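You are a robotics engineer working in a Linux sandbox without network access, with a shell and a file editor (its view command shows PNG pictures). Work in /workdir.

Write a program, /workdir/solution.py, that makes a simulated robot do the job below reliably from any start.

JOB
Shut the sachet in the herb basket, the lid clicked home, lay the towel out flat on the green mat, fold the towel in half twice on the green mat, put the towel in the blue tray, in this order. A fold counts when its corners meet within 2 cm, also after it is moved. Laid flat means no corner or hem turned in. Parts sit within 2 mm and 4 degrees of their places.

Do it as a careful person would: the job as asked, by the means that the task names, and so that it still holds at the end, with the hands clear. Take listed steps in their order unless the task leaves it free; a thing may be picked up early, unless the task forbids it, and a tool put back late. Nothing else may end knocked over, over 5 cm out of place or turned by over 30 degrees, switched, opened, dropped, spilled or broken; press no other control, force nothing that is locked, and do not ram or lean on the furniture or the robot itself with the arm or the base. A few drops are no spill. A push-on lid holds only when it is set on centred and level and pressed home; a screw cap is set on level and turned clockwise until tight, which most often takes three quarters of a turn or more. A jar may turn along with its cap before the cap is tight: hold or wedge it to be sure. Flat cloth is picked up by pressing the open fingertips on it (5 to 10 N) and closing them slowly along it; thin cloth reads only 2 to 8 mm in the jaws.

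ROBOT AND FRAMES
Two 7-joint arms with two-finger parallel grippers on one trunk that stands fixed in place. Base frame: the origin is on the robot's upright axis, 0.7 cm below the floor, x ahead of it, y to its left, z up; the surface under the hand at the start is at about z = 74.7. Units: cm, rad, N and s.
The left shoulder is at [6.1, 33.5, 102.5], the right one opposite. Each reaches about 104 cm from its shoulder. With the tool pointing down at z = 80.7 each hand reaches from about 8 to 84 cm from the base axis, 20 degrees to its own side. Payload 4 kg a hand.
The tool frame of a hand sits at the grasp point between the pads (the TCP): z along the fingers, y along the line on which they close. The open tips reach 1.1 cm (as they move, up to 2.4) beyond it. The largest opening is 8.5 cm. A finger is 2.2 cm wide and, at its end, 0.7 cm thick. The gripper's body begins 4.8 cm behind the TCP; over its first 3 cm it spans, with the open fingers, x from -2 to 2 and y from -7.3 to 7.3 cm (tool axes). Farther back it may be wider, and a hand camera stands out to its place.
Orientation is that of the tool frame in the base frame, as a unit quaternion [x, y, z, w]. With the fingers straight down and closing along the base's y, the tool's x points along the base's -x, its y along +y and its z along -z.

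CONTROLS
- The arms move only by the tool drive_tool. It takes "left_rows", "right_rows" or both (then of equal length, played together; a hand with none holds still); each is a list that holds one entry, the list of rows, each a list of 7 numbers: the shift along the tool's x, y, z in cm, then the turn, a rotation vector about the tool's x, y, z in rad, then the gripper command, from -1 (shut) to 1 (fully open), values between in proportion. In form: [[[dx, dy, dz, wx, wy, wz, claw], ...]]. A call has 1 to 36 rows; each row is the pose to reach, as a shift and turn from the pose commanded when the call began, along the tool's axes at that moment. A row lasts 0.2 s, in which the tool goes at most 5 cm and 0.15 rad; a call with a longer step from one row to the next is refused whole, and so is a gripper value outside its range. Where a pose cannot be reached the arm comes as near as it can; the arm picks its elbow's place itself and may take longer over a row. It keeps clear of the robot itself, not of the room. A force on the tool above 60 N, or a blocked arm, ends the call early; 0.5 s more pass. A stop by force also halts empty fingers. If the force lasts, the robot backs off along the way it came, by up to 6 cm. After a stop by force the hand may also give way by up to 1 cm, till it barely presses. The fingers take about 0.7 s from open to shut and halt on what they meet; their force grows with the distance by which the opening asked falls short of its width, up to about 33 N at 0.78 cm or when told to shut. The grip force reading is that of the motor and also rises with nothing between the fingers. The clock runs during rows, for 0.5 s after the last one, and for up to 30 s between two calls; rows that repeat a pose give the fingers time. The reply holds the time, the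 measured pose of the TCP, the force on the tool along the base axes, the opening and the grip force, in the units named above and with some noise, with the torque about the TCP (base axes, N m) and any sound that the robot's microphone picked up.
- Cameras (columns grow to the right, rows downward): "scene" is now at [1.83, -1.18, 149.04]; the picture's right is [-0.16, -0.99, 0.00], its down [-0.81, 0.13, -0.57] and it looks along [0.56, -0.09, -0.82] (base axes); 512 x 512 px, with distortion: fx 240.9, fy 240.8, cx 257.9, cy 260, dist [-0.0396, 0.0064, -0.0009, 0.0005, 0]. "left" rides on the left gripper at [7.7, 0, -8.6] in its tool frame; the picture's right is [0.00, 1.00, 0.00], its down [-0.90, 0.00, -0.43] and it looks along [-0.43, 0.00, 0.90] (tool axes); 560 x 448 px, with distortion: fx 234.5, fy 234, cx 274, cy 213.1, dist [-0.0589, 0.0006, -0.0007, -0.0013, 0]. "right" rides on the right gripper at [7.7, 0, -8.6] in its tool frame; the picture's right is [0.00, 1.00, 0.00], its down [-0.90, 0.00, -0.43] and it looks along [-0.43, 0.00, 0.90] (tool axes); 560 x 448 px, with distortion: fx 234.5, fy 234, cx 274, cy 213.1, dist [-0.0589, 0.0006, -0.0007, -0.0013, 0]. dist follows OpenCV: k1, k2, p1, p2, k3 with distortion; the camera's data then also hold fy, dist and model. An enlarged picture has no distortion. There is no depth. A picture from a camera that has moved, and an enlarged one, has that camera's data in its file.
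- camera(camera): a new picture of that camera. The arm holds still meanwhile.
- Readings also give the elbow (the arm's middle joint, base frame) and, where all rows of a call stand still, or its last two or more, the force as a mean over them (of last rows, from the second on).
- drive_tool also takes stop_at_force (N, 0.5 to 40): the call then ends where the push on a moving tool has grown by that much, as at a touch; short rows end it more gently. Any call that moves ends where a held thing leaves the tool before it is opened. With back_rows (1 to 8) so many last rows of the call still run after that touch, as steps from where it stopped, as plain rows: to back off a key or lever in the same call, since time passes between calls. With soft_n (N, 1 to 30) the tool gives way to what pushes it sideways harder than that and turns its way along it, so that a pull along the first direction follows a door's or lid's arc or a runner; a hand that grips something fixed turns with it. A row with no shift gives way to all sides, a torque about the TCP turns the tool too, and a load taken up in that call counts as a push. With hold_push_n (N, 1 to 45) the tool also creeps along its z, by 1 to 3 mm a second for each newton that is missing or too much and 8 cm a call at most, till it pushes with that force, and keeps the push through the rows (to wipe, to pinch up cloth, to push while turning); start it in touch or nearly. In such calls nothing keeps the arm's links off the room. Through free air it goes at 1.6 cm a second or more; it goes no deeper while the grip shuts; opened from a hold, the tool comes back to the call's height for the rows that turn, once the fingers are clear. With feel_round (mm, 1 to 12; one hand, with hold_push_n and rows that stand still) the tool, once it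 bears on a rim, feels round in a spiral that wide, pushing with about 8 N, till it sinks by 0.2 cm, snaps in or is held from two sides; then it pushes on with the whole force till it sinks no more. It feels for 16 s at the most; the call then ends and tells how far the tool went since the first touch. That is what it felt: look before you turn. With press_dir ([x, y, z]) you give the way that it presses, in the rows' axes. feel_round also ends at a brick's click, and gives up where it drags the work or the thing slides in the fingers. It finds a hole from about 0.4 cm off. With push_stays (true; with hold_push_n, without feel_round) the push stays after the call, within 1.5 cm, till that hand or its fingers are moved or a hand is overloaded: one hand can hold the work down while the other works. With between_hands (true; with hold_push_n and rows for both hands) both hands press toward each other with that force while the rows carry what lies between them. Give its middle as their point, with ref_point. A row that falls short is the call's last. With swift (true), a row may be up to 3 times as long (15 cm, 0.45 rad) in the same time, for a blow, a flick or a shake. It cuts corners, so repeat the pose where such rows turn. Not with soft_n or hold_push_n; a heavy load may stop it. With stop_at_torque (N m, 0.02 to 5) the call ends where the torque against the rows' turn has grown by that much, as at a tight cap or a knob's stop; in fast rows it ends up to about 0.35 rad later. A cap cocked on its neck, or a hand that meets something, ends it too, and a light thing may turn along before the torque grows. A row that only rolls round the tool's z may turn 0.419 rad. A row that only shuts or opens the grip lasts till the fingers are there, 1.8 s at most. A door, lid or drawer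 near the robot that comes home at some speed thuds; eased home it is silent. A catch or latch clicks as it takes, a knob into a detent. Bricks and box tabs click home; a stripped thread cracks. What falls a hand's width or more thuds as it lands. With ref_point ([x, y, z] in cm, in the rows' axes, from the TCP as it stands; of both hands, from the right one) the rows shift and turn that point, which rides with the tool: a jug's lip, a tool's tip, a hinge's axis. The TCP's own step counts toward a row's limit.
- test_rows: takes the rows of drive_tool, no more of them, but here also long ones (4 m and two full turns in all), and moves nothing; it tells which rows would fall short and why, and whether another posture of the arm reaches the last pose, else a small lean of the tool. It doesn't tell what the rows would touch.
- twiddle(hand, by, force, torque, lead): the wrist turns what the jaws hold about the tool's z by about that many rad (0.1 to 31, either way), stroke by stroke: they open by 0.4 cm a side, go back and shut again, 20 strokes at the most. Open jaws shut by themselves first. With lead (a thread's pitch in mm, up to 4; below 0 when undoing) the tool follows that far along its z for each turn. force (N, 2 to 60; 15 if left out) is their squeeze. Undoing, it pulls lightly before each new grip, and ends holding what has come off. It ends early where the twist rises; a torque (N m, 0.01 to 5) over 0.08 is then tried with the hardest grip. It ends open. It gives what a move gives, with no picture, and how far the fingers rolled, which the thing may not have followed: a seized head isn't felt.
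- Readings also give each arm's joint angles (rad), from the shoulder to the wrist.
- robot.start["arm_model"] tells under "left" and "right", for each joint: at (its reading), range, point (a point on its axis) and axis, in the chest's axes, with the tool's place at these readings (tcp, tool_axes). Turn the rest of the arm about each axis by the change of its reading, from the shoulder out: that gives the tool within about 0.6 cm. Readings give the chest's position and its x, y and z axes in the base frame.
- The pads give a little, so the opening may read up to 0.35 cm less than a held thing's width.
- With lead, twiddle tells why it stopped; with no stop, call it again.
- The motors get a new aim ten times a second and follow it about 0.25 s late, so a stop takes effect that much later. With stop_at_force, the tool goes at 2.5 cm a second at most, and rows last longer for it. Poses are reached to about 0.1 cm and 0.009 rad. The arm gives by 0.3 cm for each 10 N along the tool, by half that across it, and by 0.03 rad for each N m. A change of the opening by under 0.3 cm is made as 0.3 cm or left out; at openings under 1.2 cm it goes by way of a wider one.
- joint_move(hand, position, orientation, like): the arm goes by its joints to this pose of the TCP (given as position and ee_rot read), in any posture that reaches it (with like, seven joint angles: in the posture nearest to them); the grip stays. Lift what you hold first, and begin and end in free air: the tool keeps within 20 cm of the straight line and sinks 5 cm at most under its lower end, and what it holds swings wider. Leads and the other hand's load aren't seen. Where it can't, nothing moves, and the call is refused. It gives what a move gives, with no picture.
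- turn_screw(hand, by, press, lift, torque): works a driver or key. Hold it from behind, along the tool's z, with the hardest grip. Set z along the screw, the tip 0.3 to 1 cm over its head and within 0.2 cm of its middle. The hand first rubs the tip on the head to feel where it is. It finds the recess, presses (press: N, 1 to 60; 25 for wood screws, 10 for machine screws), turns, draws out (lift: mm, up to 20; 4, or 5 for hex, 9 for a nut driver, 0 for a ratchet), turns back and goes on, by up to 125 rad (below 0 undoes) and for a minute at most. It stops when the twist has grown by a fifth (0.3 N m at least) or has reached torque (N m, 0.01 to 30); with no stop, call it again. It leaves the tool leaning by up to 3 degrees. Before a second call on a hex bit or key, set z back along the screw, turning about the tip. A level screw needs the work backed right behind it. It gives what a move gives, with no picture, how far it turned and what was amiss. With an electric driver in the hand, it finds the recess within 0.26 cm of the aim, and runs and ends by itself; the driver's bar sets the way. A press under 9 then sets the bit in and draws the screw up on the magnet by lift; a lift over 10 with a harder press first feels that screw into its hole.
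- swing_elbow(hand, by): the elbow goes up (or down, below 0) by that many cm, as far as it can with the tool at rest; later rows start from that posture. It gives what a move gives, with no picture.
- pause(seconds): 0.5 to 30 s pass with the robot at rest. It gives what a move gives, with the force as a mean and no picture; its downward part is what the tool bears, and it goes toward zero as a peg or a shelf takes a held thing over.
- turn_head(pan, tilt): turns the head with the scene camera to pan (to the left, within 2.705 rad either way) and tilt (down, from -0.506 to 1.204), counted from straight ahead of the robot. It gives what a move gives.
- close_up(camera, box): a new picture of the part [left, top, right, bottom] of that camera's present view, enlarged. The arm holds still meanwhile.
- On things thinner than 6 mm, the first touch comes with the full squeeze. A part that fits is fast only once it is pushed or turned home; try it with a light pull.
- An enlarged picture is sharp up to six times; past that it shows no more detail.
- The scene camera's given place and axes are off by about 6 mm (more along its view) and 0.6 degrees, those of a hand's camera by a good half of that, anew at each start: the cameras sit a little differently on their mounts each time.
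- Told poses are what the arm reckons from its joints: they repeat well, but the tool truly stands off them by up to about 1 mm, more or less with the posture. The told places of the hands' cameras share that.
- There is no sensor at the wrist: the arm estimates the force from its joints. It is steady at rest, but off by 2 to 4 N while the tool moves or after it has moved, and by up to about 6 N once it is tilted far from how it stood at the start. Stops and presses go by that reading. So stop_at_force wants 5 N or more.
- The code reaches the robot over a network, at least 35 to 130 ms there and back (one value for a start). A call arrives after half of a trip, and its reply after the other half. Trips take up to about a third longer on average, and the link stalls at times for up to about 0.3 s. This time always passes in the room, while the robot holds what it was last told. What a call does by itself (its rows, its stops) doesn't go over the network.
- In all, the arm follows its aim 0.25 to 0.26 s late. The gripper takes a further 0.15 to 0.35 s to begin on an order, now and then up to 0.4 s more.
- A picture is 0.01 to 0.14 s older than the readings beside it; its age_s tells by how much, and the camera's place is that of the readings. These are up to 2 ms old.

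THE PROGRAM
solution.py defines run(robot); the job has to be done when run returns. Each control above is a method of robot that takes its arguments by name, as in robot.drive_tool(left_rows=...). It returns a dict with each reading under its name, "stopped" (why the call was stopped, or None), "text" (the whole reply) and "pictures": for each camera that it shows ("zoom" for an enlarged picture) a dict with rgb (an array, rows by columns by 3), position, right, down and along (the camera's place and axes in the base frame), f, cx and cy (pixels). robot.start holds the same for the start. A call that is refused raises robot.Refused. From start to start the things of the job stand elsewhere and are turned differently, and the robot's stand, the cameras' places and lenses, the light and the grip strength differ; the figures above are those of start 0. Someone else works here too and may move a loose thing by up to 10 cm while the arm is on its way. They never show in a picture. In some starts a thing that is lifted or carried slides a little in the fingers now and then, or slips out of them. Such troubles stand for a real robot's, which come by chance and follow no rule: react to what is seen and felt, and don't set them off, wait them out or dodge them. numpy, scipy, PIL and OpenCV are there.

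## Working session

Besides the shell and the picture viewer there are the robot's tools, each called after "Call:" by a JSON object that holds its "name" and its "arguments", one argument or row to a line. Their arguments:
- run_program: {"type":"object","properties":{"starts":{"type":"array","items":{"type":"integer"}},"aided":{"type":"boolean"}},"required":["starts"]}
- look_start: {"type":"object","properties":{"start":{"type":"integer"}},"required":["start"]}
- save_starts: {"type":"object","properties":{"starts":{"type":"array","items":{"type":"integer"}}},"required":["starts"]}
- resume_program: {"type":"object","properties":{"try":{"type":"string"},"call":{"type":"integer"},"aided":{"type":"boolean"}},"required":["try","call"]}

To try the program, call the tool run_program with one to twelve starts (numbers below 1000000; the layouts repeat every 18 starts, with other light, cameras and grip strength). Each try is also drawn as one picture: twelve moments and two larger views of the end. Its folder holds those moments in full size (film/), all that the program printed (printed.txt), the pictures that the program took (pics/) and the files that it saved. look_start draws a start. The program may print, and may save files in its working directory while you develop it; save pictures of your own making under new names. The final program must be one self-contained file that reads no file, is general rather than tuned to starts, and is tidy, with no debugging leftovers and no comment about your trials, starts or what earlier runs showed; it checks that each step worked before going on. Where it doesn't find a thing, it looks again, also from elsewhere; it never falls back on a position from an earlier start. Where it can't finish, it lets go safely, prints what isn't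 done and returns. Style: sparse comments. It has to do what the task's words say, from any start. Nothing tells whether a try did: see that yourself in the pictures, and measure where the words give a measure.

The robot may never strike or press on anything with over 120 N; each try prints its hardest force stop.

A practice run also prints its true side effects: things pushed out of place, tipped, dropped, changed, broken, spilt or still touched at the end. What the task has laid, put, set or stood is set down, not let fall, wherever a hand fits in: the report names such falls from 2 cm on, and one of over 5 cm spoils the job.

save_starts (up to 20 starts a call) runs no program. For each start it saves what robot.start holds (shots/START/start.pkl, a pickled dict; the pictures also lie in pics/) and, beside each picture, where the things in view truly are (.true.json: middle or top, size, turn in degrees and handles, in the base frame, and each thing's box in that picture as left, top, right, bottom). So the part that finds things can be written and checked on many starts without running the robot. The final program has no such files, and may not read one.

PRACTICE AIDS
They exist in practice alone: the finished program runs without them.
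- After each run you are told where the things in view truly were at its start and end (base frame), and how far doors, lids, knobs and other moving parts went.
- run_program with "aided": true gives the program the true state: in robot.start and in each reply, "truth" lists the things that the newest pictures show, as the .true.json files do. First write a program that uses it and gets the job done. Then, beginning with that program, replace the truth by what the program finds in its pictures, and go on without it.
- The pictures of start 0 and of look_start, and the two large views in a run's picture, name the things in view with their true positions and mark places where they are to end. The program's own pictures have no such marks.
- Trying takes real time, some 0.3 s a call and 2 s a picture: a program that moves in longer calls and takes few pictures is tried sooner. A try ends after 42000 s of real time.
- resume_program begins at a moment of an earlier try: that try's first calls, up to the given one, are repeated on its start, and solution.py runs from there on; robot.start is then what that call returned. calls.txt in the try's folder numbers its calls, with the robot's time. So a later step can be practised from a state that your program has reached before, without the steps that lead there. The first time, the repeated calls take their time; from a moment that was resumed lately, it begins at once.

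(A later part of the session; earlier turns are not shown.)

```bash
cd /workdir; cat shots/0/pics/000_scene.true.json; echo; cat shots/0/pics/000_right.true.json; echo; python3 -c "
import pickle
s=pickle.load(open('shots/0/start.pkl','rb'))
for k,v in s.items():
    if k=='pictures':
        for c,p in v.items(): print(c,{a:(b if a!='rgb' else b.shape) for a,b in p.items()})
    else: print(k,v)
"
python3 - <<'E'
import json,glob
from PIL import Image
for i in range(20):
    t=json.load(open(f'/workdir/shots/{i}/pics/000_scene.true.json'))
    print(i,t)
for cam,(w,h) in dict(scene=(512,512),left=(560,448),right=(560,448)).items():
  for k in range(2):
    M=Image.new('RGB',(w*3,h*3))
    for i in range(9):
        M.paste(Image.open(f'/workdir/shots/{i+9*k}/pics/000_{cam}.png'),((i%3)*w,(i//3)*h))
    M.save(f'/workdir/pics/m_{cam}{k}.png')
E
```

```text
{"time_s": 0.0, "things": [{"name": "herb sachet", "centre": [60.9, -36.9, 76.7], "size": [3.7, 3.7, 3.2], "yaw": -93.0, "tilt": 0, "foot_top_z": [75.1, 78.3], "box": [318, 227, 328, 239]}, {"name": "basket lid", "centre": [61.1, -29.1, 76.5], "size": [5.5, 5.5, 2.7], "yaw": -93.0, "tilt": 0, "foot_top_z": [75.1, 77.8], "box": [296, 231, 311, 243]}, {"name": "towel", "centre": [52.4, 12.3, 77.1], "corners": [[44.5, 10.5, 77.2], [55.9, 2.6, 77.8], [62.1, 19.3, 77.7], [40.7, 23.3, 75.0]], "top_z": 81.3, "own_corners": [[62.6, 17.8, 77.7], [58.8, 6.2, 75.0], [58.5, 8.2, 75.6], [40.7, 23.3, 75.0]], "lies_open": 0.26, "box": [166, 245, 228, 305]}, {"name": "green mat", "top": [67.2, -9.9, 74.7], "size": [102.0, 78.0], "yaw": -93.0}, {"name": "return tray", "top": [48.0, -36.0, 75.1], "size": [25.4, 35.4], "yaw": -93.0}, {"name": "blue tray", "centre": [48.0, -36.0, 76.5], "size": [26.0, 36.0, 3.5], "yaw": -93.0, "tilt": 0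, "foot_top_z": [74.7, 78.2], "box": [287, 219, 387, 311]}, {"name": "herb basket", "centre": [60.8, -44.3, 77.3], "size": [5.4, 5.4, 4.4], "yaw": -93.0, "tilt": 0, "foot_top_z": [75.1, 79.5], "box": [334, 222, 349, 238]}]}
{"time_s": 0.0, "things": [{"name": "herb sachet", "centre": [60.9, -36.9, 76.7], "size": [3.7, 3.7, 3.2], "yaw": -93.0, "tilt": 0, "foot_top_z": [75.1, 78.3], "box": [278, 209, 298, 234]}, {"name": "basket lid", "centre": [61.1, -29.1, 76.5], "size": [5.5, 5.5, 2.7], "yaw": -93.0, "tilt": 0, "foot_top_z": [75.1, 77.8], "box": [314, 206, 344, 234]}, {"name": "towel", "centre": [52.4, 12.3, 77.1], "corners": [[44.5, 10.5, 77.2], [55.9, 2.6, 77.8], [62.1, 19.3, 77.7], [40.7, 23.3, 75.0]], "top_z": 81.3, "own_corners": [[62.6, 17.8, 77.7], [58.8, 6.2, 75.0], [58.5, 8.2, 75.6], [40.7, 23.3, 75.0]], "lies_open": 0.26, "box": [491, 101, 610, 232]}, {"name": "green mat", "top": [67.2, -9.9, 74.7], "size": [102.0, 78.0], "yaw": -93.0}, {"name": "return tray", "top": [48.0, -36.0, 75.1], "size": [25.4, 35.4], "yaw": -93.0}, {"name": "blue tray", "centre": [48.0, -36.0, 76.5], "size": [26.0, 36.0, 3.5], "yaw": -93.0, "tilt": 0, "foot_top_z": [74.7, 78.2], "box": [204, 7, 410, 250]}, {"name": "herb basket", "centre": [60.8, -44.3, 77.3], "size": [5.4, 5.4, 4.4], "yaw": -93.0, "tilt": 0, "foot_top_z": [75.1, 79.5], "box": [232, 205, 262, 240]}]}
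stopped None
text time: 0.0
left_position: [44.96, 9.42, 102.84]
left_ee_rot: [0.0, 1.0, 0.0, 0.0]
left_wrist_force: [0.0, 0.0, -0.4]
left_torque: [-0.02, 0.03, 0.0]
left_opening: 8.51
left_gripper_force: 0.0
left_joint angles: [0.178, 0.424, -0.552, 1.443, 0.223, 1.337, 2.4]
left_elbow: [22.92, 30.6, 141.0]
right_position: [48.64, -39.66, 106.09]
right_ee_rot: [0.0, 1.0, 0.0, 0.001]
right_wrist_force: [0.0, 0.3, 0.1]
right_torque: [-0.01, 0.07, 0.07]
right_opening: 8.51
right_gripper_force: 0.0
right_joint angles: [0.599, 0.445, 1.169, 1.487, -0.41, 1.477, -2.571]
right_elbow: [21.91, -23.22, 140.19]
chest position: [0.0, -0.0, 102.48]
chest axes: [[1.0, 0.0, 0.0], [0.0, 1.0, 0.0], [0.0, 0.0, 1.0]]
head pan, tilt: [-0.157, 0.963]
time 0.0
left_position [44.96, 9.42, 102.84]
left_ee_rot [0.0, 1.0, 0.0, 0.0]
left_wrist_force [0.0, 0.0, -0.4]
left_torque [-0.02, 0.03, 0.0]
left_opening 8.51
left_gripper_force 0.0
left_joint angles [0.178, 0.424, -0.552, 1.443, 0.223, 1.337, 2.4]
left_elbow [22.92, 30.6, 141.0]
right_position [48.64, -39.66, 106.09]
right_ee_rot [0.0, 1.0, 0.0, 0.001]
right_wrist_force [0.0, 0.3, 0.1]
right_torque [-0.01, 0.07, 0.07]
right_opening 8.51
right_gripper_force 0.0
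right_joint angles [0.599, 0.445, 1.169, 1.487, -0.41, 1.477, -2.571]
right_elbow [21.91, -23.22, 140.19]
chest position [0.0, -0.0, 102.48]
chest axes [[1.0, 0.0, 0.0], [0.0, 1.0, 0.0], [0.0, 0.0, 1.0]]
head pan, tilt [-0.157, 0.963]
scene {'position': array([  1.83,  -1.18, 149.04]), 'right': array([-0.1569, -0.9876,  0.    ]), 'down': array([-0.8106,  0.1287, -0.5713]), 'along': array([ 0.5642, -0.0896, -0.8208]), 'f': 240.9, 'cx': 257.9, 'cy': 260.0, 'fy': 240.8, 'dist': array([-0.0396,  0.0064, -0.0009,  0.0005,  0.    ]), 'model': 'radial', 'age_s': 0.029, 'rgb': (512, 512, 3)}
right {'position': array([ 40.84, -39.69, 114.69]), 'right': array([ 0.e+00,  1.e+00, -9.e-04]), 'down': array([9.024e-01, 4.000e-04, 4.308e-01]), 'along': array([ 4.308e-01, -7.000e-04, -9.024e-01]), 'f': 234.5, 'cx': 274.0, 'cy': 213.1, 'fy': 234.0, 'dist': array([-0.0589,  0.0006, -0.0007, -0.0013,  0.    ]), 'model': 'radial', 'age_s': 0.033, 'rgb': (448, 560, 3)}
left {'position': array([ 37.36,   9.34, 111.51]), 'right': array([ 5.e-04,  1.e+00, -2.e-04]), 'down': array([ 9.032e-01, -4.000e-04,  4.293e-01]), 'along': array([ 4.293e-01, -3.000e-04, -9.032e-01]), 'f': 234.5, 'cx': 274.0, 'cy': 213.1, 'fy': 234.0, 'dist': array([-0.0589,  0.0006, -0.0007, -0.0013,  0.    ]), 'model': 'radial', 'age_s': 0.047, 'rgb': (448, 560, 3)}
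arm_model {'left': {'at': [0.1782, 0.42446, -0.55135, 1.44374, 0.22305, 1.33657, 2.40053], 'range': [[-3.05433, 3.05433], [-2.19911, 2.19911], [-3.05433, 3.05433], [0.03491, 2.53073], [-3.05433, 3.05433], [-2.04204, 2.04204], [-3.05433, 3.05433]], 'point': [[6.0, 33.0, -12.84], [6.1, 33.53, 0.0], [14.74, 32.62, 19.17], [22.87, 30.6, 38.48], [37.42, 16.43, 33.77], [45.0, 9.45, 31.31], [44.98, 9.44, 14.56]], 'axis': [[0.0, 0.0, -1.0], [0.1773, 0.9842, 0.0], [0.4053, -0.073, 0.9113], [0.6208, 0.7537, -0.2157], [0.717, -0.6572, -0.2324], [0.6756, 0.7373, -0.0006], [-0.0007, -0.0002, -1.0]], 'slides': [False, False, False, False, False, False, False], 'tcp': [44.97, 9.43, 0.36], 'tool_axes': [[-1.0, 0.0006, 0.0007], [0.0006, 1.0, -0.0002], [-0.0007, -0.0002, -1.0]]}, 'right': {'at': [0.59882, 0.44576, 1.16885, 1.48702, -0.4098, 1.47672, -2.57], 'range': [[-3.05433, 3.05433], [-2.19911, 2.19911], [-3.05433, 3.05433], [0.03491, 2.53073], [-3.05433, 3.05433], [-2.04204, 2.04204], [-3.05433, 3.05433]], 'point': [[6.0, -33.0, -12.84], [6.3, -33.44, 0.0], [14.16, -28.86, 18.98], [21.94, -23.24, 37.71], [39.69, -33.97, 35.53], [48.57, -39.66, 34.55], [48.6, -39.66, 17.8]], 'axis': [[0.0, 0.0, 1.0], [-0.5637, 0.826, 0.0], [-0.3562, -0.2431, -0.9023], [0.4653, 0.7912, -0.3968], [-0.8373, 0.5389, 0.0926], [0.5412, 0.8409, -0.0001], [-0.0011, 0.0008, 1.0]], 'slides': [False, False, False, False, False, False, False], 'tcp': [48.62, -39.67, 3.6], 'tool_axes': [[-1.0, 0.0003, -0.0011], [0.0003, 1.0, -0.0008], [0.0011, -0.0008, -1.0]]}}
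0 {'time_s': 0.0, 'things': [{'name': 'herb sachet', 'centre': [60.9, -36.9, 76.7], 'size': [3.7, 3.7, 3.2], 'yaw': -93.0, 'tilt': 0, 'foot_top_z': [75.1, 78.3], 'box': [318, 227, 328, 239]}, {'name': 'basket lid', 'centre': [61.1, -29.1, 76.5], 'size': [5.5, 5.5, 2.7], 'yaw': -93.0, 'tilt': 0, 'foot_top_z': [75.1, 77.8], 'box': [296, 231, 311, 243]}, {'name': 'towel', 'centre': [52.4, 12.3, 77.1], 'corners': [[44.5, 10.5, 77.2], [55.9, 2.6, 77.8], [62.1, 19.3, 77.7], [40.7, 23.3, 75.0]], 'top_z': 81.3, 'own_corners': [[62.6, 17.8, 77.7], [58.8, 6.2, 75.0], [58.5, 8.2, 75.6], [40.7, 23.3, 75.0]], 'lies_open': 0.26, 'box': [166, 245, 228, 305]}, {'name': 'green mat', 'top': [67.2, -9.9, 74.7], 'size': [102.0, 78.0], 'yaw': -93.0}, {'name': 'return tray', 'top': [48.0, -36.0, 75.1], 'size': [25.4, 35.4], 'yaw': -93.0}, {'name': 'blue tray', 'centre': [48.0, -36.0, 76.5], 'size': [26.0, 36.0, 3.5], 'yaw': -93.0, 'tilt': 0, 'foot_top_z': [74.7, 78.2], 'box': [287, 219, 387, 311]}, {'name': 'herb basket', 'centre': [60.8, -44.3, 77.3], 'size': [5.4, 5.4, 4.4], 'yaw': -93.0, 'tilt': 0, 'foot_top_z': [75.1, 79.5], 'box': [334, 222, 349, 238]}]}
1 {'time_s': 0.0, 'things': [{'name': 'herb sachet', 'centre': [33.9, -28.2, 76.1], 'size': [3.7, 3.7, 3.2], 'yaw': 101.0, 'tilt': 0, 'foot_top_z': [74.5, 77.7], 'box': [350, 309, 366, 326]}, {'name': 'basket lid', 'centre': [35.7, -35.8, 75.9], 'size': [5.5, 5.5, 2.7], 'yaw': 101.0, 'tilt': 0, 'foot_top_z': [74.5, 77.2], 'box': [371, 303, 392, 323]}, {'name': 'towel', 'centre': [43.0, 25.1, 76.2], 'corners': [[37.1, 35.7, 76.9], [36.7, 13.2, 75.5], [54.7, 23.7, 75.0], [43.7, 36.5, 74.4]], 'top_z': 80.4, 'own_corners': [[53.8, 22.5, 74.6], [47.9, 16.4, 74.4], [45.1, 18.1, 76.0], [43.7, 36.5, 74.4]], 'lies_open': 0.27, 'box': [131, 257, 211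, 324]}, {'name': 'green mat', 'top': [61.9, -2.5, 74.1], 'size': [102.0, 78.0], 'yaw': -92.0}, {'name': 'return tray', 'top': [46.7, -25.9, 74.5], 'size': [25.4, 35.4], 'yaw': 101.0}, {'name': 'blue tray', 'centre': [46.7, -25.9, 75.9], 'size': [26.0, 36.0, 3.5], 'yaw': 101.0, 'tilt': 0, 'foot_top_z': [74.1, 77.6], 'box': [285, 227, 411, 345]}, {'name': 'herb basket', 'centre': [32.3, -21.0, 76.7], 'size': [5.4, 5.4, 4.4], 'yaw': 101.0, 'tilt': 0, 'foot_top_z': [74.5, 78.9], 'box': [324, 311, 345, 334]}]}
2 {'time_s': 0.0, 'things': [{'name': 'herb sachet', 'centre': [55.7, -39.2, 76.4], 'size': [3.7, 3.7, 3.2], 'yaw': -91.0, 'tilt': 0, 'foot_top_z': [74.8, 78.0], 'box': [313, 166, 325, 179]}, {'name': 'basket lid', 'centre': [55.6, -31.4, 76.1], 'size': [5.5, 5.5, 2.7], 'yaw': -91.0, 'tilt': 0, 'foot_top_z': [74.8, 77.5], 'box': [291, 172, 306, 187]}, {'name': 'towel', 'centre': [41.4, 19.8, 76.5], 'corners': [[34.8, 30.8, 77.3], [35.6, 8.0, 75.4], [53.0, 18.3, 74.8], [40.5, 34.1, 74.6]], 'top_z': 80.7, 'own_corners': [[53.0, 18.3, 74.8], [46.6, 11.0, 74.7], [43.9, 13.1, 77.2], [40.5, 34.1, 74.6]], 'lies_open': 0.27, 'box': [117, 215, 200, 276]}, {'name': 'green mat', 'top': [61.2, -12.0, 74.4], 'size': [102.0, 78.0], 'yaw': -91.0}, {'name': 'return tray', 'top': [42.7, -38.7, 74.8], 'size': [25.4, 35.4], 'yaw': -91.0}, {'name': 'blue tray', 'centre': [42.7, -38.7, 76.1], 'size': [26.0, 36.0, 3.5], 'yaw': -91.0, 'tilt': 0, 'foot_top_z': [74.4, 77.9], 'box': [280, 153, 390, 259]}, {'name': 'herb basket', 'centre': [55.7, -46.6, 77.0], 'size': [5.4, 5.4, 4.4], 'yaw': -91.0, 'tilt': 0, 'foot_top_z': [74.8, 79.2], 'box': [330, 158, 347, 177]}]}
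3 {'time_s': 0.0, 'things': [{'name': 'herb sachet', 'centre': [73.7, -30.9, 75.3], 'size': [3.7, 3.7, 3.2], 'yaw': -76.0, 'tilt': 0, 'foot_top_z': [73.7, 76.9], 'box': [315, 164, 327, 178]}, {'name': 'basket lid', 'centre': [71.6, -23.4, 75.0], 'size': [5.5, 5.5, 2.7], 'yaw': -76.0, 'tilt': 0, 'foot_top_z': [73.7, 76.4], 'box': [294, 172, 309, 186]}, {'name': 'towel', 'centre': [51.8, 21.3, 75.4], 'corners': [[42.4, 22.8, 75.3], [49.0, 8.1, 74.0], [63.6, 23.7, 74.0], [49.5, 33.4, 73.5]], 'top_z': 79.7, 'own_corners': [[63.2, 22.2, 73.6], [58.4, 14.3, 73.6], [55.8, 15.3, 75.2], [49.5, 33.4, 73.5]], 'lies_open': 0.27, 'box': [133, 205, 215, 263]}, {'name': 'green mat', 'top': [71.9, -3.2, 73.3], 'size': [102.0, 78.0], 'yaw': -76.0}, {'name': 'return tray', 'top': [61.0, -33.8, 73.7], 'size': [25.4, 35.4], 'yaw': -76.0}, {'name': 'blue tray', 'centre': [61.0, -33.8, 75.0], 'size': [26.0, 36.0, 3.5], 'yaw': -76.0, 'tilt': 0, 'foot_top_z': [73.3, 76.8], 'box': [282, 151, 402, 254]}, {'name': 'herb basket', 'centre': [75.7, -38.0, 75.9], 'size': [5.4, 5.4, 4.4], 'yaw': -76.0, 'tilt': 0, 'foot_top_z': [73.7, 78.1], 'box': [332, 155, 348, 174]}]}
4 {'time_s': 0.0, 'things': [{'name': 'herb sachet', 'centre': [60.4, -33.5, 76.7], 'size': [3.7, 3.7, 3.2], 'yaw': -103.0, 'tilt': 0, 'foot_top_z': [75.1, 78.3], 'box': [315, 233, 325, 244]}, {'name': 'basket lid', 'centre': [62.0, -25.9, 76.4], 'size': [5.5, 5.5, 2.7], 'yaw': -103.0, 'tilt': 0, 'foot_top_z': [75.1, 77.8], 'box': [296, 233, 309, 244]}, {'name': 'towel', 'centre': [59.0, 21.9, 77.0], 'corners': [[51.0, 21.0, 76.7], [60.0, 11.6, 76.2], [69.9, 25.3, 77.3], [53.0, 33.9, 75.0]], 'top_z': 80.6, 'own_corners': [[70.1, 23.7, 77.0], [65.2, 14.4, 75.0], [65.2, 15.7, 75.5], [53.0, 33.9, 75.0]], 'lies_open': 0.25, 'box': [165, 229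, 219, 269]}, {'name': 'green mat', 'top': [71.5, -8.1, 74.7], 'size': [102.0, 78.0], 'yaw': -103.0}, {'name': 'return tray', 'top': [47.8, -30.3, 75.1], 'size': [25.4, 35.4], 'yaw': -103.0}, {'name': 'blue tray', 'centre': [47.8, -30.3, 76.4], 'size': [26.0, 36.0, 3.5], 'yaw': -103.0, 'tilt': 0, 'foot_top_z': [74.7, 78.2], 'box': [285, 224, 358, 309]}, {'name': 'herb basket', 'centre': [58.9, -40.8, 77.3], 'size': [5.4, 5.4, 4.4], 'yaw': -103.0, 'tilt': 0, 'foot_top_z': [75.1, 79.5], 'box': [330, 231, 345, 246]}]}
5 {'time_s': 0.0, 'things': [{'name': 'herb sachet', 'centre': [65.0, -36.1, 76.5], 'size': [3.7, 3.7, 3.2], 'yaw': -7.0, 'tilt': 0, 'foot_top_z': [74.9, 78.1], 'box': [275, 205, 283, 216]}, {'name': 'basket lid', 'centre': [57.3, -35.3, 76.2], 'size': [5.5, 5.5, 2.7], 'yaw': -7.0, 'tilt': 0, 'foot_top_z': [74.9, 77.6], 'box': [278, 219, 290, 231]}, {'name': 'towel', 'centre': [41.6, 4.1, 76.8], 'corners': [[34.1, 1.4, 76.1], [43.1, -7.5, 77.2], [51.1, 9.6, 76.1], [35.2, 16.4, 75.1]], 'top_z': 80.5, 'own_corners': [[51.3, 8.1, 75.5], [48.9, -1.1, 74.8], [48.0, 0.7, 77.5], [35.2, 16.4, 75.1]], 'lies_open': 0.24, 'box': [176, 260, 235, 308]}, {'name': 'green mat', 'top': [70.6, -17.7, 74.5], 'size': [102.0, 78.0], 'yaw': -76.0}, {'name': 'return tray', 'top': [63.2, -48.9, 74.9], 'size': [25.4, 35.4], 'yaw': -7.0}, {'name': 'blue tray', 'centre': [63.2, -48.9, 76.2], 'size': [26.0, 36.0, 3.5], 'yaw': -7.0, 'tilt': 0, 'foot_top_z': [74.5, 78.0], 'box': [262, 181, 346, 237]}, {'name': 'herb basket', 'centre': [72.4, -36.8, 77.1], 'size': [5.4, 5.4, 4.4], 'yaw': -7.0, 'tilt': 0, 'foot_top_z': [74.9, 79.3], 'box': [269, 192, 280, 206]}]}
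6 {'time_s': 0.0, 'things': [{'name': 'herb sachet', 'centre': [46.9, -44.9, 76.3], 'size': [3.7, 3.7, 3.2], 'yaw': 144.0, 'tilt': 0, 'foot_top_z': [74.7, 77.9], 'box': [336, 227, 348, 239]}, {'name': 'basket lid', 'centre': [53.3, -49.3, 76.1], 'size': [5.5, 5.5, 2.7], 'yaw': 144.0, 'tilt': 0, 'foot_top_z': [74.7, 77.4], 'box': [338, 215, 352, 227]}, {'name': 'towel', 'centre': [44.7, 14.6, 76.5], 'corners': [[36.3, 13.2, 75.1], [43.0, 3.1, 77.2], [56.1, 19.6, 75.7], [41.0, 28.4, 74.6]], 'top_z': 80.2, 'own_corners': [[56.0, 16.6, 74.7], [50.7, 7.1, 74.6], [49.8, 9.5, 77.7], [41.0, 28.4, 74.6]], 'lies_open': 0.27, 'box': [156, 243, 223, 295]}, {'name': 'green mat', 'top': [67.0, -8.7, 74.3], 'size': [102.0, 78.0], 'yaw': -84.0}, {'name': 'return tray', 'top': [54.9, -34.6, 74.7], 'size': [25.4, 35.4], 'yaw': 144.0}, {'name': 'herb basket', 'centre': [40.8, -40.6, 76.9], 'size': [5.4, 5.4, 4.4], 'yaw': 144.0, 'tilt': 0, 'foot_top_z': [74.7, 79.1], 'box': [330, 238, 346, 255]}, {'name': 'blue tray', 'centre': [54.9, -34.6, 76.1], 'size': [26.0, 36.0, 3.5], 'yaw': 144.0, 'tilt': 0, 'foot_top_z': [74.3, 77.8], 'box': [259, 187, 362, 264]}]}
7 {'time_s': 0.0, 'things': [{'name': 'herb sachet', 'centre': [67.3, -38.3, 76.3], 'size': [3.7, 3.7, 3.2], 'yaw': -97.0, 'tilt': 0, 'foot_top_z': [74.7, 77.9], 'box': [316, 209, 328, 222]}, {'name': 'basket lid', 'centre': [68.0, -30.5, 76.1], 'size': [5.5, 5.5, 2.7], 'yaw': -97.0, 'tilt': 0, 'foot_top_z': [74.7, 77.4], 'box': [292, 212, 308, 226]}, {'name': 'towel', 'centre': [52.1, 21.5, 76.6], 'corners': [[42.3, 22.9, 75.3], [50.3, 10.6, 76.7], [63.8, 26.0, 75.3], [45.9, 34.1, 75.4]], 'top_z': 80.3, 'own_corners': [[63.2, 23.1, 74.6], [58.0, 14.1, 74.6], [57.4, 16.6, 79.3], [47.1, 34.4, 74.6]], 'lies_open': 0.26, 'box': [104, 248, 187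, 315]}, {'name': 'green mat', 'top': [67.0, -8.7, 74.3], 'size': [102.0, 78.0], 'yaw': -85.0}, {'name': 'return tray', 'top': [54.4, -36.5, 74.7], 'size': [25.4, 35.4], 'yaw': -97.0}, {'name': 'blue tray', 'centre': [54.4, -36.5, 76.1], 'size': [26.0, 36.0, 3.5], 'yaw': -97.0, 'tilt': 0, 'foot_top_z': [74.3, 77.8], 'box': [283, 201, 386, 297]}, {'name': 'herb basket', 'centre': [66.6, -45.6, 76.9], 'size': [5.4, 5.4, 4.4], 'yaw': -97.0, 'tilt': 0, 'foot_top_z': [74.7, 79.1], 'box': [334, 204, 351, 222]}]}
8 {'time_s': 0.0, 'things': [{'name': 'herb sachet', 'centre': [67.6, -42.3, 76.4], 'size': [3.7, 3.7, 3.2], 'yaw': -80.0, 'tilt': 0, 'foot_top_z': [74.8, 78.0], 'box': [307, 184, 317, 195]}, {'name': 'basket lid', 'centre': [66.0, -34.7, 76.2], 'size': [5.5, 5.5, 2.7], 'yaw': -80.0, 'tilt': 0, 'foot_top_z': [74.8, 77.5], 'box': [291, 192, 303, 202]}, {'name': 'towel', 'centre': [49.1, 15.5, 76.5], 'corners': [[41.0, 25.0, 77.2], [45.0, 2.6, 76.1], [60.3, 15.7, 75.2], [45.9, 29.6, 74.7]], 'top_z': 80.4, 'own_corners': [[60.3, 15.7, 75.2], [55.6, 8.0, 74.7], [52.5, 8.4, 77.2], [45.9, 29.6, 74.7]], 'lies_open': 0.27, 'box': [150, 228, 222, 276]}, {'name': 'green mat', 'top': [67.6, -14.5, 74.4], 'size': [102.0, 78.0], 'yaw': -80.0}, {'name': 'return tray', 'top': [54.8, -44.3, 74.8], 'size': [25.4, 35.4], 'yaw': -80.0}, {'name': 'blue tray', 'centre': [54.8, -44.3, 76.2], 'size': [26.0, 36.0, 3.5], 'yaw': -80.0, 'tilt': 0, 'foot_top_z': [74.4, 77.9], 'box': [281, 172, 381, 257]}]}
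9 {'time_s': 0.0, 'things': [{'name': 'herb sachet', 'centre': [56.3, -37.8, 76.4], 'size': [3.7, 3.7, 3.2], 'yaw': -93.0, 'tilt': 0, 'foot_top_z': [74.8, 78.0], 'box': [328, 198, 342, 212]}, {'name': 'basket lid', 'centre': [56.5, -30.0, 76.2], 'size': [5.5, 5.5, 2.7], 'yaw': -93.0, 'tilt': 0, 'foot_top_z': [74.8, 77.5], 'box': [303, 202, 320, 216]}, {'name': 'towel', 'centre': [41.2, 14.7, 76.7], 'corners': [[31.9, 16.6, 75.7], [36.9, 2.9, 75.6], [53.3, 15.5, 76.3], [40.6, 27.6, 74.7]], 'top_z': 80.6, 'own_corners': [[52.4, 13.2, 74.7], [46.4, 6.3, 74.7], [44.7, 8.3, 76.9], [40.6, 27.6, 74.7]], 'lies_open': 0.26, 'box': [136, 233, 222, 300]}, {'name': 'green mat', 'top': [62.9, -10.9, 74.4], 'size': [102.0, 78.0], 'yaw': -93.0}, {'name': 'return tray', 'top': [43.3, -36.7, 74.8], 'size': [25.4, 35.4], 'yaw': -93.0}, {'name': 'blue tray', 'centre': [43.3, -36.7, 76.2], 'size': [26.0, 36.0, 3.5], 'yaw': -93.0, 'tilt': 0, 'foot_top_z': [74.4, 77.9], 'box': [294, 188, 406, 296]}, {'name': 'herb basket', 'centre': [56.0, -45.2, 77.0], 'size': [5.4, 5.4, 4.4], 'yaw': -93.0, 'tilt': 0, 'foot_top_z': [74.8, 79.2], 'box': [348, 192, 365, 211]}]}
10 {'time_s': 0.0, 'things': [{'name': 'herb sachet', 'centre': [68.1, -17.1, 76.5], 'size': [3.7, 3.7, 3.2], 'yaw': -79.0, 'tilt': 0, 'foot_top_z': [74.9, 78.1], 'box': [325, 249, 336, 260]}, {'name': 'basket lid', 'centre': [66.4, -9.5, 76.3], 'size': [5.5, 5.5, 2.7], 'yaw': -79.0, 'tilt': 0, 'foot_top_z': [74.9, 77.6], 'box': [303, 251, 318, 263]}, {'name': 'towel', 'centre': [49.7, 31.7, 76.7], 'corners': [[41.9, 29.1, 75.7], [50.0, 19.8, 77.5], [60.5, 38.5, 76.1], [44.2, 45.5, 74.8]], 'top_z': 80.5, 'own_corners': [[61.1, 35.8, 74.8], [57.0, 25.4, 74.8], [54.9, 27.5, 76.5], [44.2, 45.5, 74.8]], 'lies_open': 0.26, 'box': [156, 252,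 228, 300]}, {'name': 'green mat', 'top': [67.7, 10.6, 74.5], 'size': [102.0, 78.0], 'yaw': -79.0}, {'name': 'return tray', 'top': [55.3, -19.4, 74.9], 'size': [25.4, 35.4], 'yaw': -79.0}, {'name': 'blue tray', 'centre': [55.3, -19.4, 76.3], 'size': [26.0, 36.0, 3.5], 'yaw': -79.0, 'tilt': 0, 'foot_top_z': [74.5, 78.0], 'box': [295, 241, 393, 333]}, {'name': 'herb basket', 'centre': [69.8, -24.3, 77.1], 'size': [5.4, 5.4, 4.4], 'yaw': -79.0, 'tilt': 0, 'foot_top_z': [74.9, 79.3], 'box': [342, 244, 357, 260]}]}
11 {'time_s': 0.0, 'things': [{'name': 'herb sachet', 'centre': [51.7, -45.1, 76.5], 'size': [3.7, 3.7, 3.2], 'yaw': -167.0, 'tilt': 0, 'foot_top_z': [74.9, 78.1], 'box': [345, 198, 357, 210]}, {'name': 'basket lid', 'centre': [59.3, -43.2, 76.2], 'size': [5.5, 5.5, 2.7], 'yaw': -167.0, 'tilt': 0, 'foot_top_z': [74.9, 77.6], 'box': [331, 184, 347, 197]}, {'name': 'towel', 'centre': [46.3, 14.5, 76.8], 'corners': [[42.1, 4.3, 76.2], [47.4, 4.9, 75.9], [56.3, 18.8, 77.1], [37.1, 27.1, 74.8]], 'top_z': 80.5, 'own_corners': [[56.4, 17.2, 76.7], [52.5, 8.0, 74.8], [53.3, 10.6, 75.7], [37.1, 27.1, 74.8]], 'lies_open': 0.24, 'box': [152, 214, 220, 272]}, {'name': 'green mat', 'top': [61.7, -6.3, 74.5], 'size': [102.0, 78.0], 'yaw': -86.0}, {'name': 'return tray', 'top': [49.1, -32.3, 74.9], 'size': [25.4, 35.4], 'yaw': -167.0}, {'name': 'blue tray', 'centre': [49.1, -32.3, 76.2], 'size': [26.0, 36.0, 3.5], 'yaw': -167.0, 'tilt': 0, 'foot_top_z': [74.5, 78.0], 'box': [261, 173, 383, 262]}, {'name': 'herb basket', 'centre': [44.5, -46.9, 77.1], 'size': [5.4, 5.4, 4.4], 'yaw': -167.0, 'tilt': 0, 'foot_top_z': [74.9, 79.3], 'box': [354, 209, 372, 227]}]}
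12 {'time_s': 0.0, 'things': [{'name': 'herb sachet', 'centre': [56.0, -35.4, 75.9], 'size': [3.7, 3.7, 3.2], 'yaw': -88.0, 'tilt': 0, 'foot_top_z': [74.3, 77.5], 'box': [331, 192, 345, 206]}, {'name': 'basket lid', 'centre': [55.5, -27.6, 75.7], 'size': [5.5, 5.5, 2.7], 'yaw': -88.0, 'tilt': 0, 'foot_top_z': [74.3, 77.0], 'box': [307, 197, 324, 212]}, {'name': 'towel', 'centre': [43.5, 17.4, 76.1], 'corners': [[34.4, 16.9, 75.3], [40.3, 5.2, 74.2], [56.5, 21.0, 75.7], [41.3, 29.9, 74.8]], 'top_z': 80.4, 'own_corners': [[55.0, 16.8, 74.2], [48.9, 9.2, 74.2], [47.0, 11.0, 76.3], [42.7, 30.1, 74.2]], 'lies_open': 0.27, 'box': [136, 215, 220, 281]}, {'name': 'green mat', 'top': [60.1, -7.9, 74.0], 'size': [102.0, 78.0], 'yaw': -88.0}, {'name': 'return tray', 'top': [43.0, -35.5, 74.3], 'size': [25.4, 35.4], 'yaw': -88.0}, {'name': 'blue tray', 'centre': [43.0, -35.5, 75.7], 'size': [26.0, 36.0, 3.5], 'yaw': -88.0, 'tilt': 0, 'foot_top_z': [73.9, 77.4], 'box': [296, 180, 414, 294]}, {'name': 'herb basket', 'centre': [56.5, -42.7, 76.5], 'size': [5.4, 5.4, 4.4], 'yaw': -88.0, 'tilt': 0, 'foot_top_z': [74.3, 78.7], 'box': [351, 185, 370, 205]}]}
13 {'time_s': 0.0, 'things': [{'name': 'herb sachet', 'centre': [68.4, -33.6, 76.5], 'size': [3.7, 3.7, 3.2], 'yaw': -80.0, 'tilt': 0, 'foot_top_z': [74.9, 78.1], 'box': [303, 204, 313, 215]}, {'name': 'basket lid', 'centre': [66.8, -26.0, 76.3], 'size': [5.5, 5.5, 2.7], 'yaw': -80.0, 'tilt': 0, 'foot_top_z': [74.9, 77.6], 'box': [285, 211, 298, 222]}, {'name': 'towel', 'centre': [50.2, 15.4, 76.6], 'corners': [[41.7, 24.1, 77.4], [47.2, 2.1, 74.9], [62.0, 16.5, 74.8], [47.0, 27.8, 74.8]], 'top_z': 80.7, 'own_corners': [[62.0, 16.5, 74.8], [57.1, 8.3, 74.8], [53.9, 9.2, 76.1], [47.0, 27.8, 74.8]], 'lies_open': 0.28, 'box': [159, 236, 229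, 287]}, {'name': 'green mat', 'top': [68.5, -5.8, 74.5], 'size': [102.0, 78.0], 'yaw': -80.0}, {'name': 'return tray', 'top': [55.6, -35.6, 74.9], 'size': [25.4, 35.4], 'yaw': -80.0}, {'name': 'blue tray', 'centre': [55.6, -35.6, 76.3], 'size': [26.0, 36.0, 3.5], 'yaw': -80.0, 'tilt': 0, 'foot_top_z': [74.5, 78.0], 'box': [275, 193, 377, 281]}]}
14 {'time_s': 0.0, 'things': [{'name': 'herb sachet', 'centre': [60.2, -30.2, 75.5], 'size': [3.7, 3.7, 3.2], 'yaw': -85.0, 'tilt': 0, 'foot_top_z': [73.9, 77.1], 'box': [311, 196, 322, 208]}, {'name': 'basket lid', 'centre': [59.3, -22.4, 75.3], 'size': [5.5, 5.5, 2.7], 'yaw': -85.0, 'tilt': 0, 'foot_top_z': [73.9, 76.6], 'box': [290, 200, 304, 213]}, {'name': 'towel', 'centre': [38.9, 26.6, 75.7], 'corners': [[26.9, 33.0, 75.0], [39.0, 15.9, 75.4], [48.9, 31.5, 76.9], [30.2, 37.5, 74.0]], 'top_z': 79.5, 'own_corners': [[48.9, 31.5, 76.9], [45.5, 20.4, 73.8], [45.3, 23.4, 75.3], [30.2, 37.5, 74.0]], 'lies_open': 0.26, 'box': [134, 237, 199, 301]}, {'name': 'green mat', 'top': [62.9, -2.5, 73.5], 'size': [102.0, 78.0], 'yaw': -85.0}, {'name': 'return tray', 'top': [47.2, -31.0, 73.9], 'size': [25.4, 35.4], 'yaw': -85.0}, {'name': 'blue tray', 'centre': [47.2, -31.0, 75.3], 'size': [26.0, 36.0, 3.5], 'yaw': -85.0, 'tilt': 0, 'foot_top_z': [73.5, 77.0], 'box': [280, 186, 380, 281]}, {'name': 'herb basket', 'centre': [61.0, -37.5, 76.1], 'size': [5.4, 5.4, 4.4], 'yaw': -85.0, 'tilt': 0, 'foot_top_z': [73.9, 78.3], 'box': [327, 189, 342, 207]}]}
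15 {'time_s': 0.0, 'things': [{'name': 'herb sachet', 'centre': [35.4, -50.6, 75.0], 'size': [3.7, 3.7, 3.2], 'yaw': 122.0, 'tilt': 0, 'foot_top_z': [73.4, 76.6], 'box': [344, 250, 356, 261]}, {'name': 'basket lid', 'centre': [39.7, -57.1, 74.8], 'size': [5.5, 5.5, 2.7], 'yaw': 122.0, 'tilt': 0, 'foot_top_z': [73.4, 76.1], 'box': [351, 238, 365, 250]}, {'name': 'towel', 'centre': [50.2, 9.6, 75.1], 'corners': [[43.6, 20.2, 76.6], [44.7, -2.9, 73.3], [62.0, 9.6, 73.6], [49.3, 23.2, 73.3]], 'top_z': 78.8, 'own_corners': [[61.2, 8.2, 73.3], [55.7, 1.6, 73.3], [52.6, 2.2, 74.6], [49.3, 23.2, 73.3]], 'lies_open': 0.27, 'box': [160, 239, 228, 287]}, {'name': 'green mat', 'top': [62.4, -17.6, 73.0], 'size': [102.0, 78.0], 'yaw': -92.0}, {'name': 'return tray', 'top': [46.6, -44.0, 73.4], 'size': [25.4, 35.4], 'yaw': 122.0}, {'name': 'blue tray', 'centre': [46.6, -44.0, 74.8], 'size': [26.0, 36.0, 3.5], 'yaw': 122.0, 'tilt': 0, 'foot_top_z': [73.0, 76.5], 'box': [271, 199, 377, 285]}, {'name': 'herb basket', 'centre': [31.3, -44.4, 75.6], 'size': [5.4, 5.4, 4.4], 'yaw': 122.0, 'tilt': 0, 'foot_top_z': [73.4, 77.8], 'box': [334, 258, 350, 275]}]}
16 {'time_s': 0.0, 'things': [{'name': 'herb sachet', 'centre': [72.4, -42.7, 75.9], 'size': [3.7, 3.7, 3.2], 'yaw': -99.0, 'tilt': 0, 'foot_top_z': [74.3, 77.5], 'box': [330, 167, 342, 180]}, {'name': 'basket lid', 'centre': [73.4, -34.9, 75.7], 'size': [5.5, 5.5, 2.7], 'yaw': -99.0, 'tilt': 0, 'foot_top_z': [74.3, 77.0], 'box': [307, 169, 322, 183]}, {'name': 'towel', 'centre': [41.6, 22.2, 76.2], 'corners': [[32.3, 24.3, 76.6], [38.6, 9.2, 74.6], [52.9, 23.0, 74.8], [39.1, 34.5, 74.5]], 'top_z': 80.3, 'own_corners': [[52.9, 23.0, 74.8], [48.4, 14.9, 74.2], [45.6, 15.9, 75.9], [39.1, 34.5, 74.5]], 'lies_open': 0.26, 'box': [109, 244, 199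, 309]}, {'name': 'green mat', 'top': [68.4, -7.0, 73.9], 'size': [102.0, 78.0], 'yaw': -81.0}, {'name': 'return tray', 'top': [59.6, -40.4, 74.3], 'size': [25.4, 35.4], 'yaw': -99.0}, {'name': 'blue tray', 'centre': [59.6, -40.4, 75.7], 'size': [26.0, 36.0, 3.5], 'yaw': -99.0, 'tilt': 0, 'foot_top_z': [73.9, 77.4], 'box': [298, 160, 393, 249]}]}
17 {'time_s': 0.0, 'things': [{'name': 'herb sachet', 'centre': [58.0, -36.5, 76.0], 'size': [3.7, 3.7, 3.2], 'yaw': -94.0, 'tilt': 0, 'foot_top_z': [74.4, 77.6], 'box': [324, 237, 335, 249]}, {'name': 'basket lid', 'centre': [58.3, -28.7, 75.7], 'size': [5.5, 5.5, 2.7], 'yaw': -94.0, 'tilt': 0, 'foot_top_z': [74.4, 77.1], 'box': [301, 240, 316, 252]}, {'name': 'towel', 'centre': [49.4, 24.0, 76.1], 'corners': [[40.5, 26.4, 75.7], [45.2, 12.3, 74.3], [61.2, 23.5, 75.5], [48.8, 38.1, 74.2]], 'top_z': 80.3, 'own_corners': [[59.6, 21.3, 74.3], [54.1, 15.3, 74.3], [52.5, 17.2, 77.4], [48.8, 38.1, 74.2]], 'lies_open': 0.27, 'box': [132, 251, 204, 305]}, {'name': 'green mat', 'top': [65.0, -9.7, 74.0], 'size': [102.0, 78.0], 'yaw': -94.0}, {'name': 'return tray', 'top': [45.0, -35.3, 74.4], 'size': [25.4, 35.4], 'yaw': -94.0}, {'name': 'blue tray', 'centre': [45.0, -35.3, 75.7], 'size': [26.0, 36.0, 3.5], 'yaw': -94.0, 'tilt': 0, 'foot_top_z': [74.0, 77.5], 'box': [293, 230, 390, 322]}, {'name': 'herb basket', 'centre': [57.6, -43.9, 76.6], 'size': [5.4, 5.4, 4.4], 'yaw': -94.0, 'tilt': 0, 'foot_top_z': [74.4, 78.8], 'box': [340, 232, 355, 249]}]}
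18 {'time_s': 0.0, 'things': [{'name': 'herb sachet', 'centre': [60.9, -36.9, 76.1], 'size': [3.7, 3.7, 3.2], 'yaw': -93.0, 'tilt': 0, 'foot_top_z': [74.5, 77.7], 'box': [314, 218, 324, 230]}, {'name': 'basket lid', 'centre': [61.1, -29.1, 75.8], 'size': [5.5, 5.5, 2.7], 'yaw': -93.0, 'tilt': 0, 'foot_top_z': [74.5, 77.2], 'box': [294, 222, 307, 233]}, {'name': 'towel', 'centre': [52.4, 12.3, 76.4], 'corners': [[44.5, 10.5, 76.6], [55.9, 2.6, 77.1], [62.1, 19.3, 77.1], [40.7, 23.3, 74.4]], 'top_z': 80.6, 'own_corners': [[62.6, 17.8, 77.1], [58.8, 6.2, 74.4], [58.5, 8.2, 74.9], [40.7, 23.3, 74.4]], 'lies_open': 0.26, 'box': [173, 237, 230, 292]}, {'name': 'green mat', 'top': [67.2, -9.9, 74.1], 'size': [102.0, 78.0], 'yaw': -93.0}, {'name': 'return tray', 'top': [48.0, -36.0, 74.5], 'size': [25.4, 35.4], 'yaw': -93.0}, {'name': 'blue tray', 'centre': [48.0, -36.0, 75.8], 'size': [26.0, 36.0, 3.5], 'yaw': -93.0, 'tilt': 0, 'foot_top_z': [74.1, 77.6], 'box': [286, 211, 378, 296]}, {'name': 'herb basket', 'centre': [60.8, -44.3, 76.7], 'size': [5.4, 5.4, 4.4], 'yaw': -93.0, 'tilt': 0, 'foot_top_z': [74.5, 78.9], 'box': [330, 213, 344, 229]}]}
19 {'time_s': 0.0, 'things': [{'name': 'herb sachet', 'centre': [33.9, -28.2, 76.3], 'size': [3.7, 3.7, 3.2], 'yaw': 101.0, 'tilt': 0, 'foot_top_z': [74.7, 77.9], 'box': [329, 248, 342, 262]}, {'name': 'basket lid', 'centre': [35.7, -35.8, 76.1], 'size': [5.5, 5.5, 2.7], 'yaw': 101.0, 'tilt': 0, 'foot_top_z': [74.7, 77.4], 'box': [347, 243, 364, 258]}, {'name': 'towel', 'centre': [43.0, 25.1, 76.4], 'corners': [[37.1, 35.7, 77.0], [36.7, 13.2, 75.7], [54.7, 23.7, 75.2], [43.7, 36.5, 74.6]], 'top_z': 80.6, 'own_corners': [[53.8, 22.5, 74.7], [47.9, 16.4, 74.6], [45.1, 18.1, 76.2], [43.7, 36.5, 74.6]], 'lies_open': 0.27, 'box': [141, 207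, 210, 265]}, {'name': 'green mat', 'top': [61.9, -2.5, 74.3], 'size': [102.0, 78.0], 'yaw': -92.0}, {'name': 'return tray', 'top': [46.7, -25.9, 74.7], 'size': [25.4, 35.4], 'yaw': 101.0}, {'name': 'blue tray', 'centre': [46.7, -25.9, 76.1], 'size': [26.0, 36.0, 3.5], 'yaw': 101.0, 'tilt': 0, 'foot_top_z': [74.3, 77.8], 'box': [273, 175, 379, 279]}, {'name': 'herb basket', 'centre': [32.3, -21.0, 76.9], 'size': [5.4, 5.4, 4.4], 'yaw': 101.0, 'tilt': 0, 'foot_top_z': [74.7, 79.1], 'box': [306, 250, 324, 270]}]}
```

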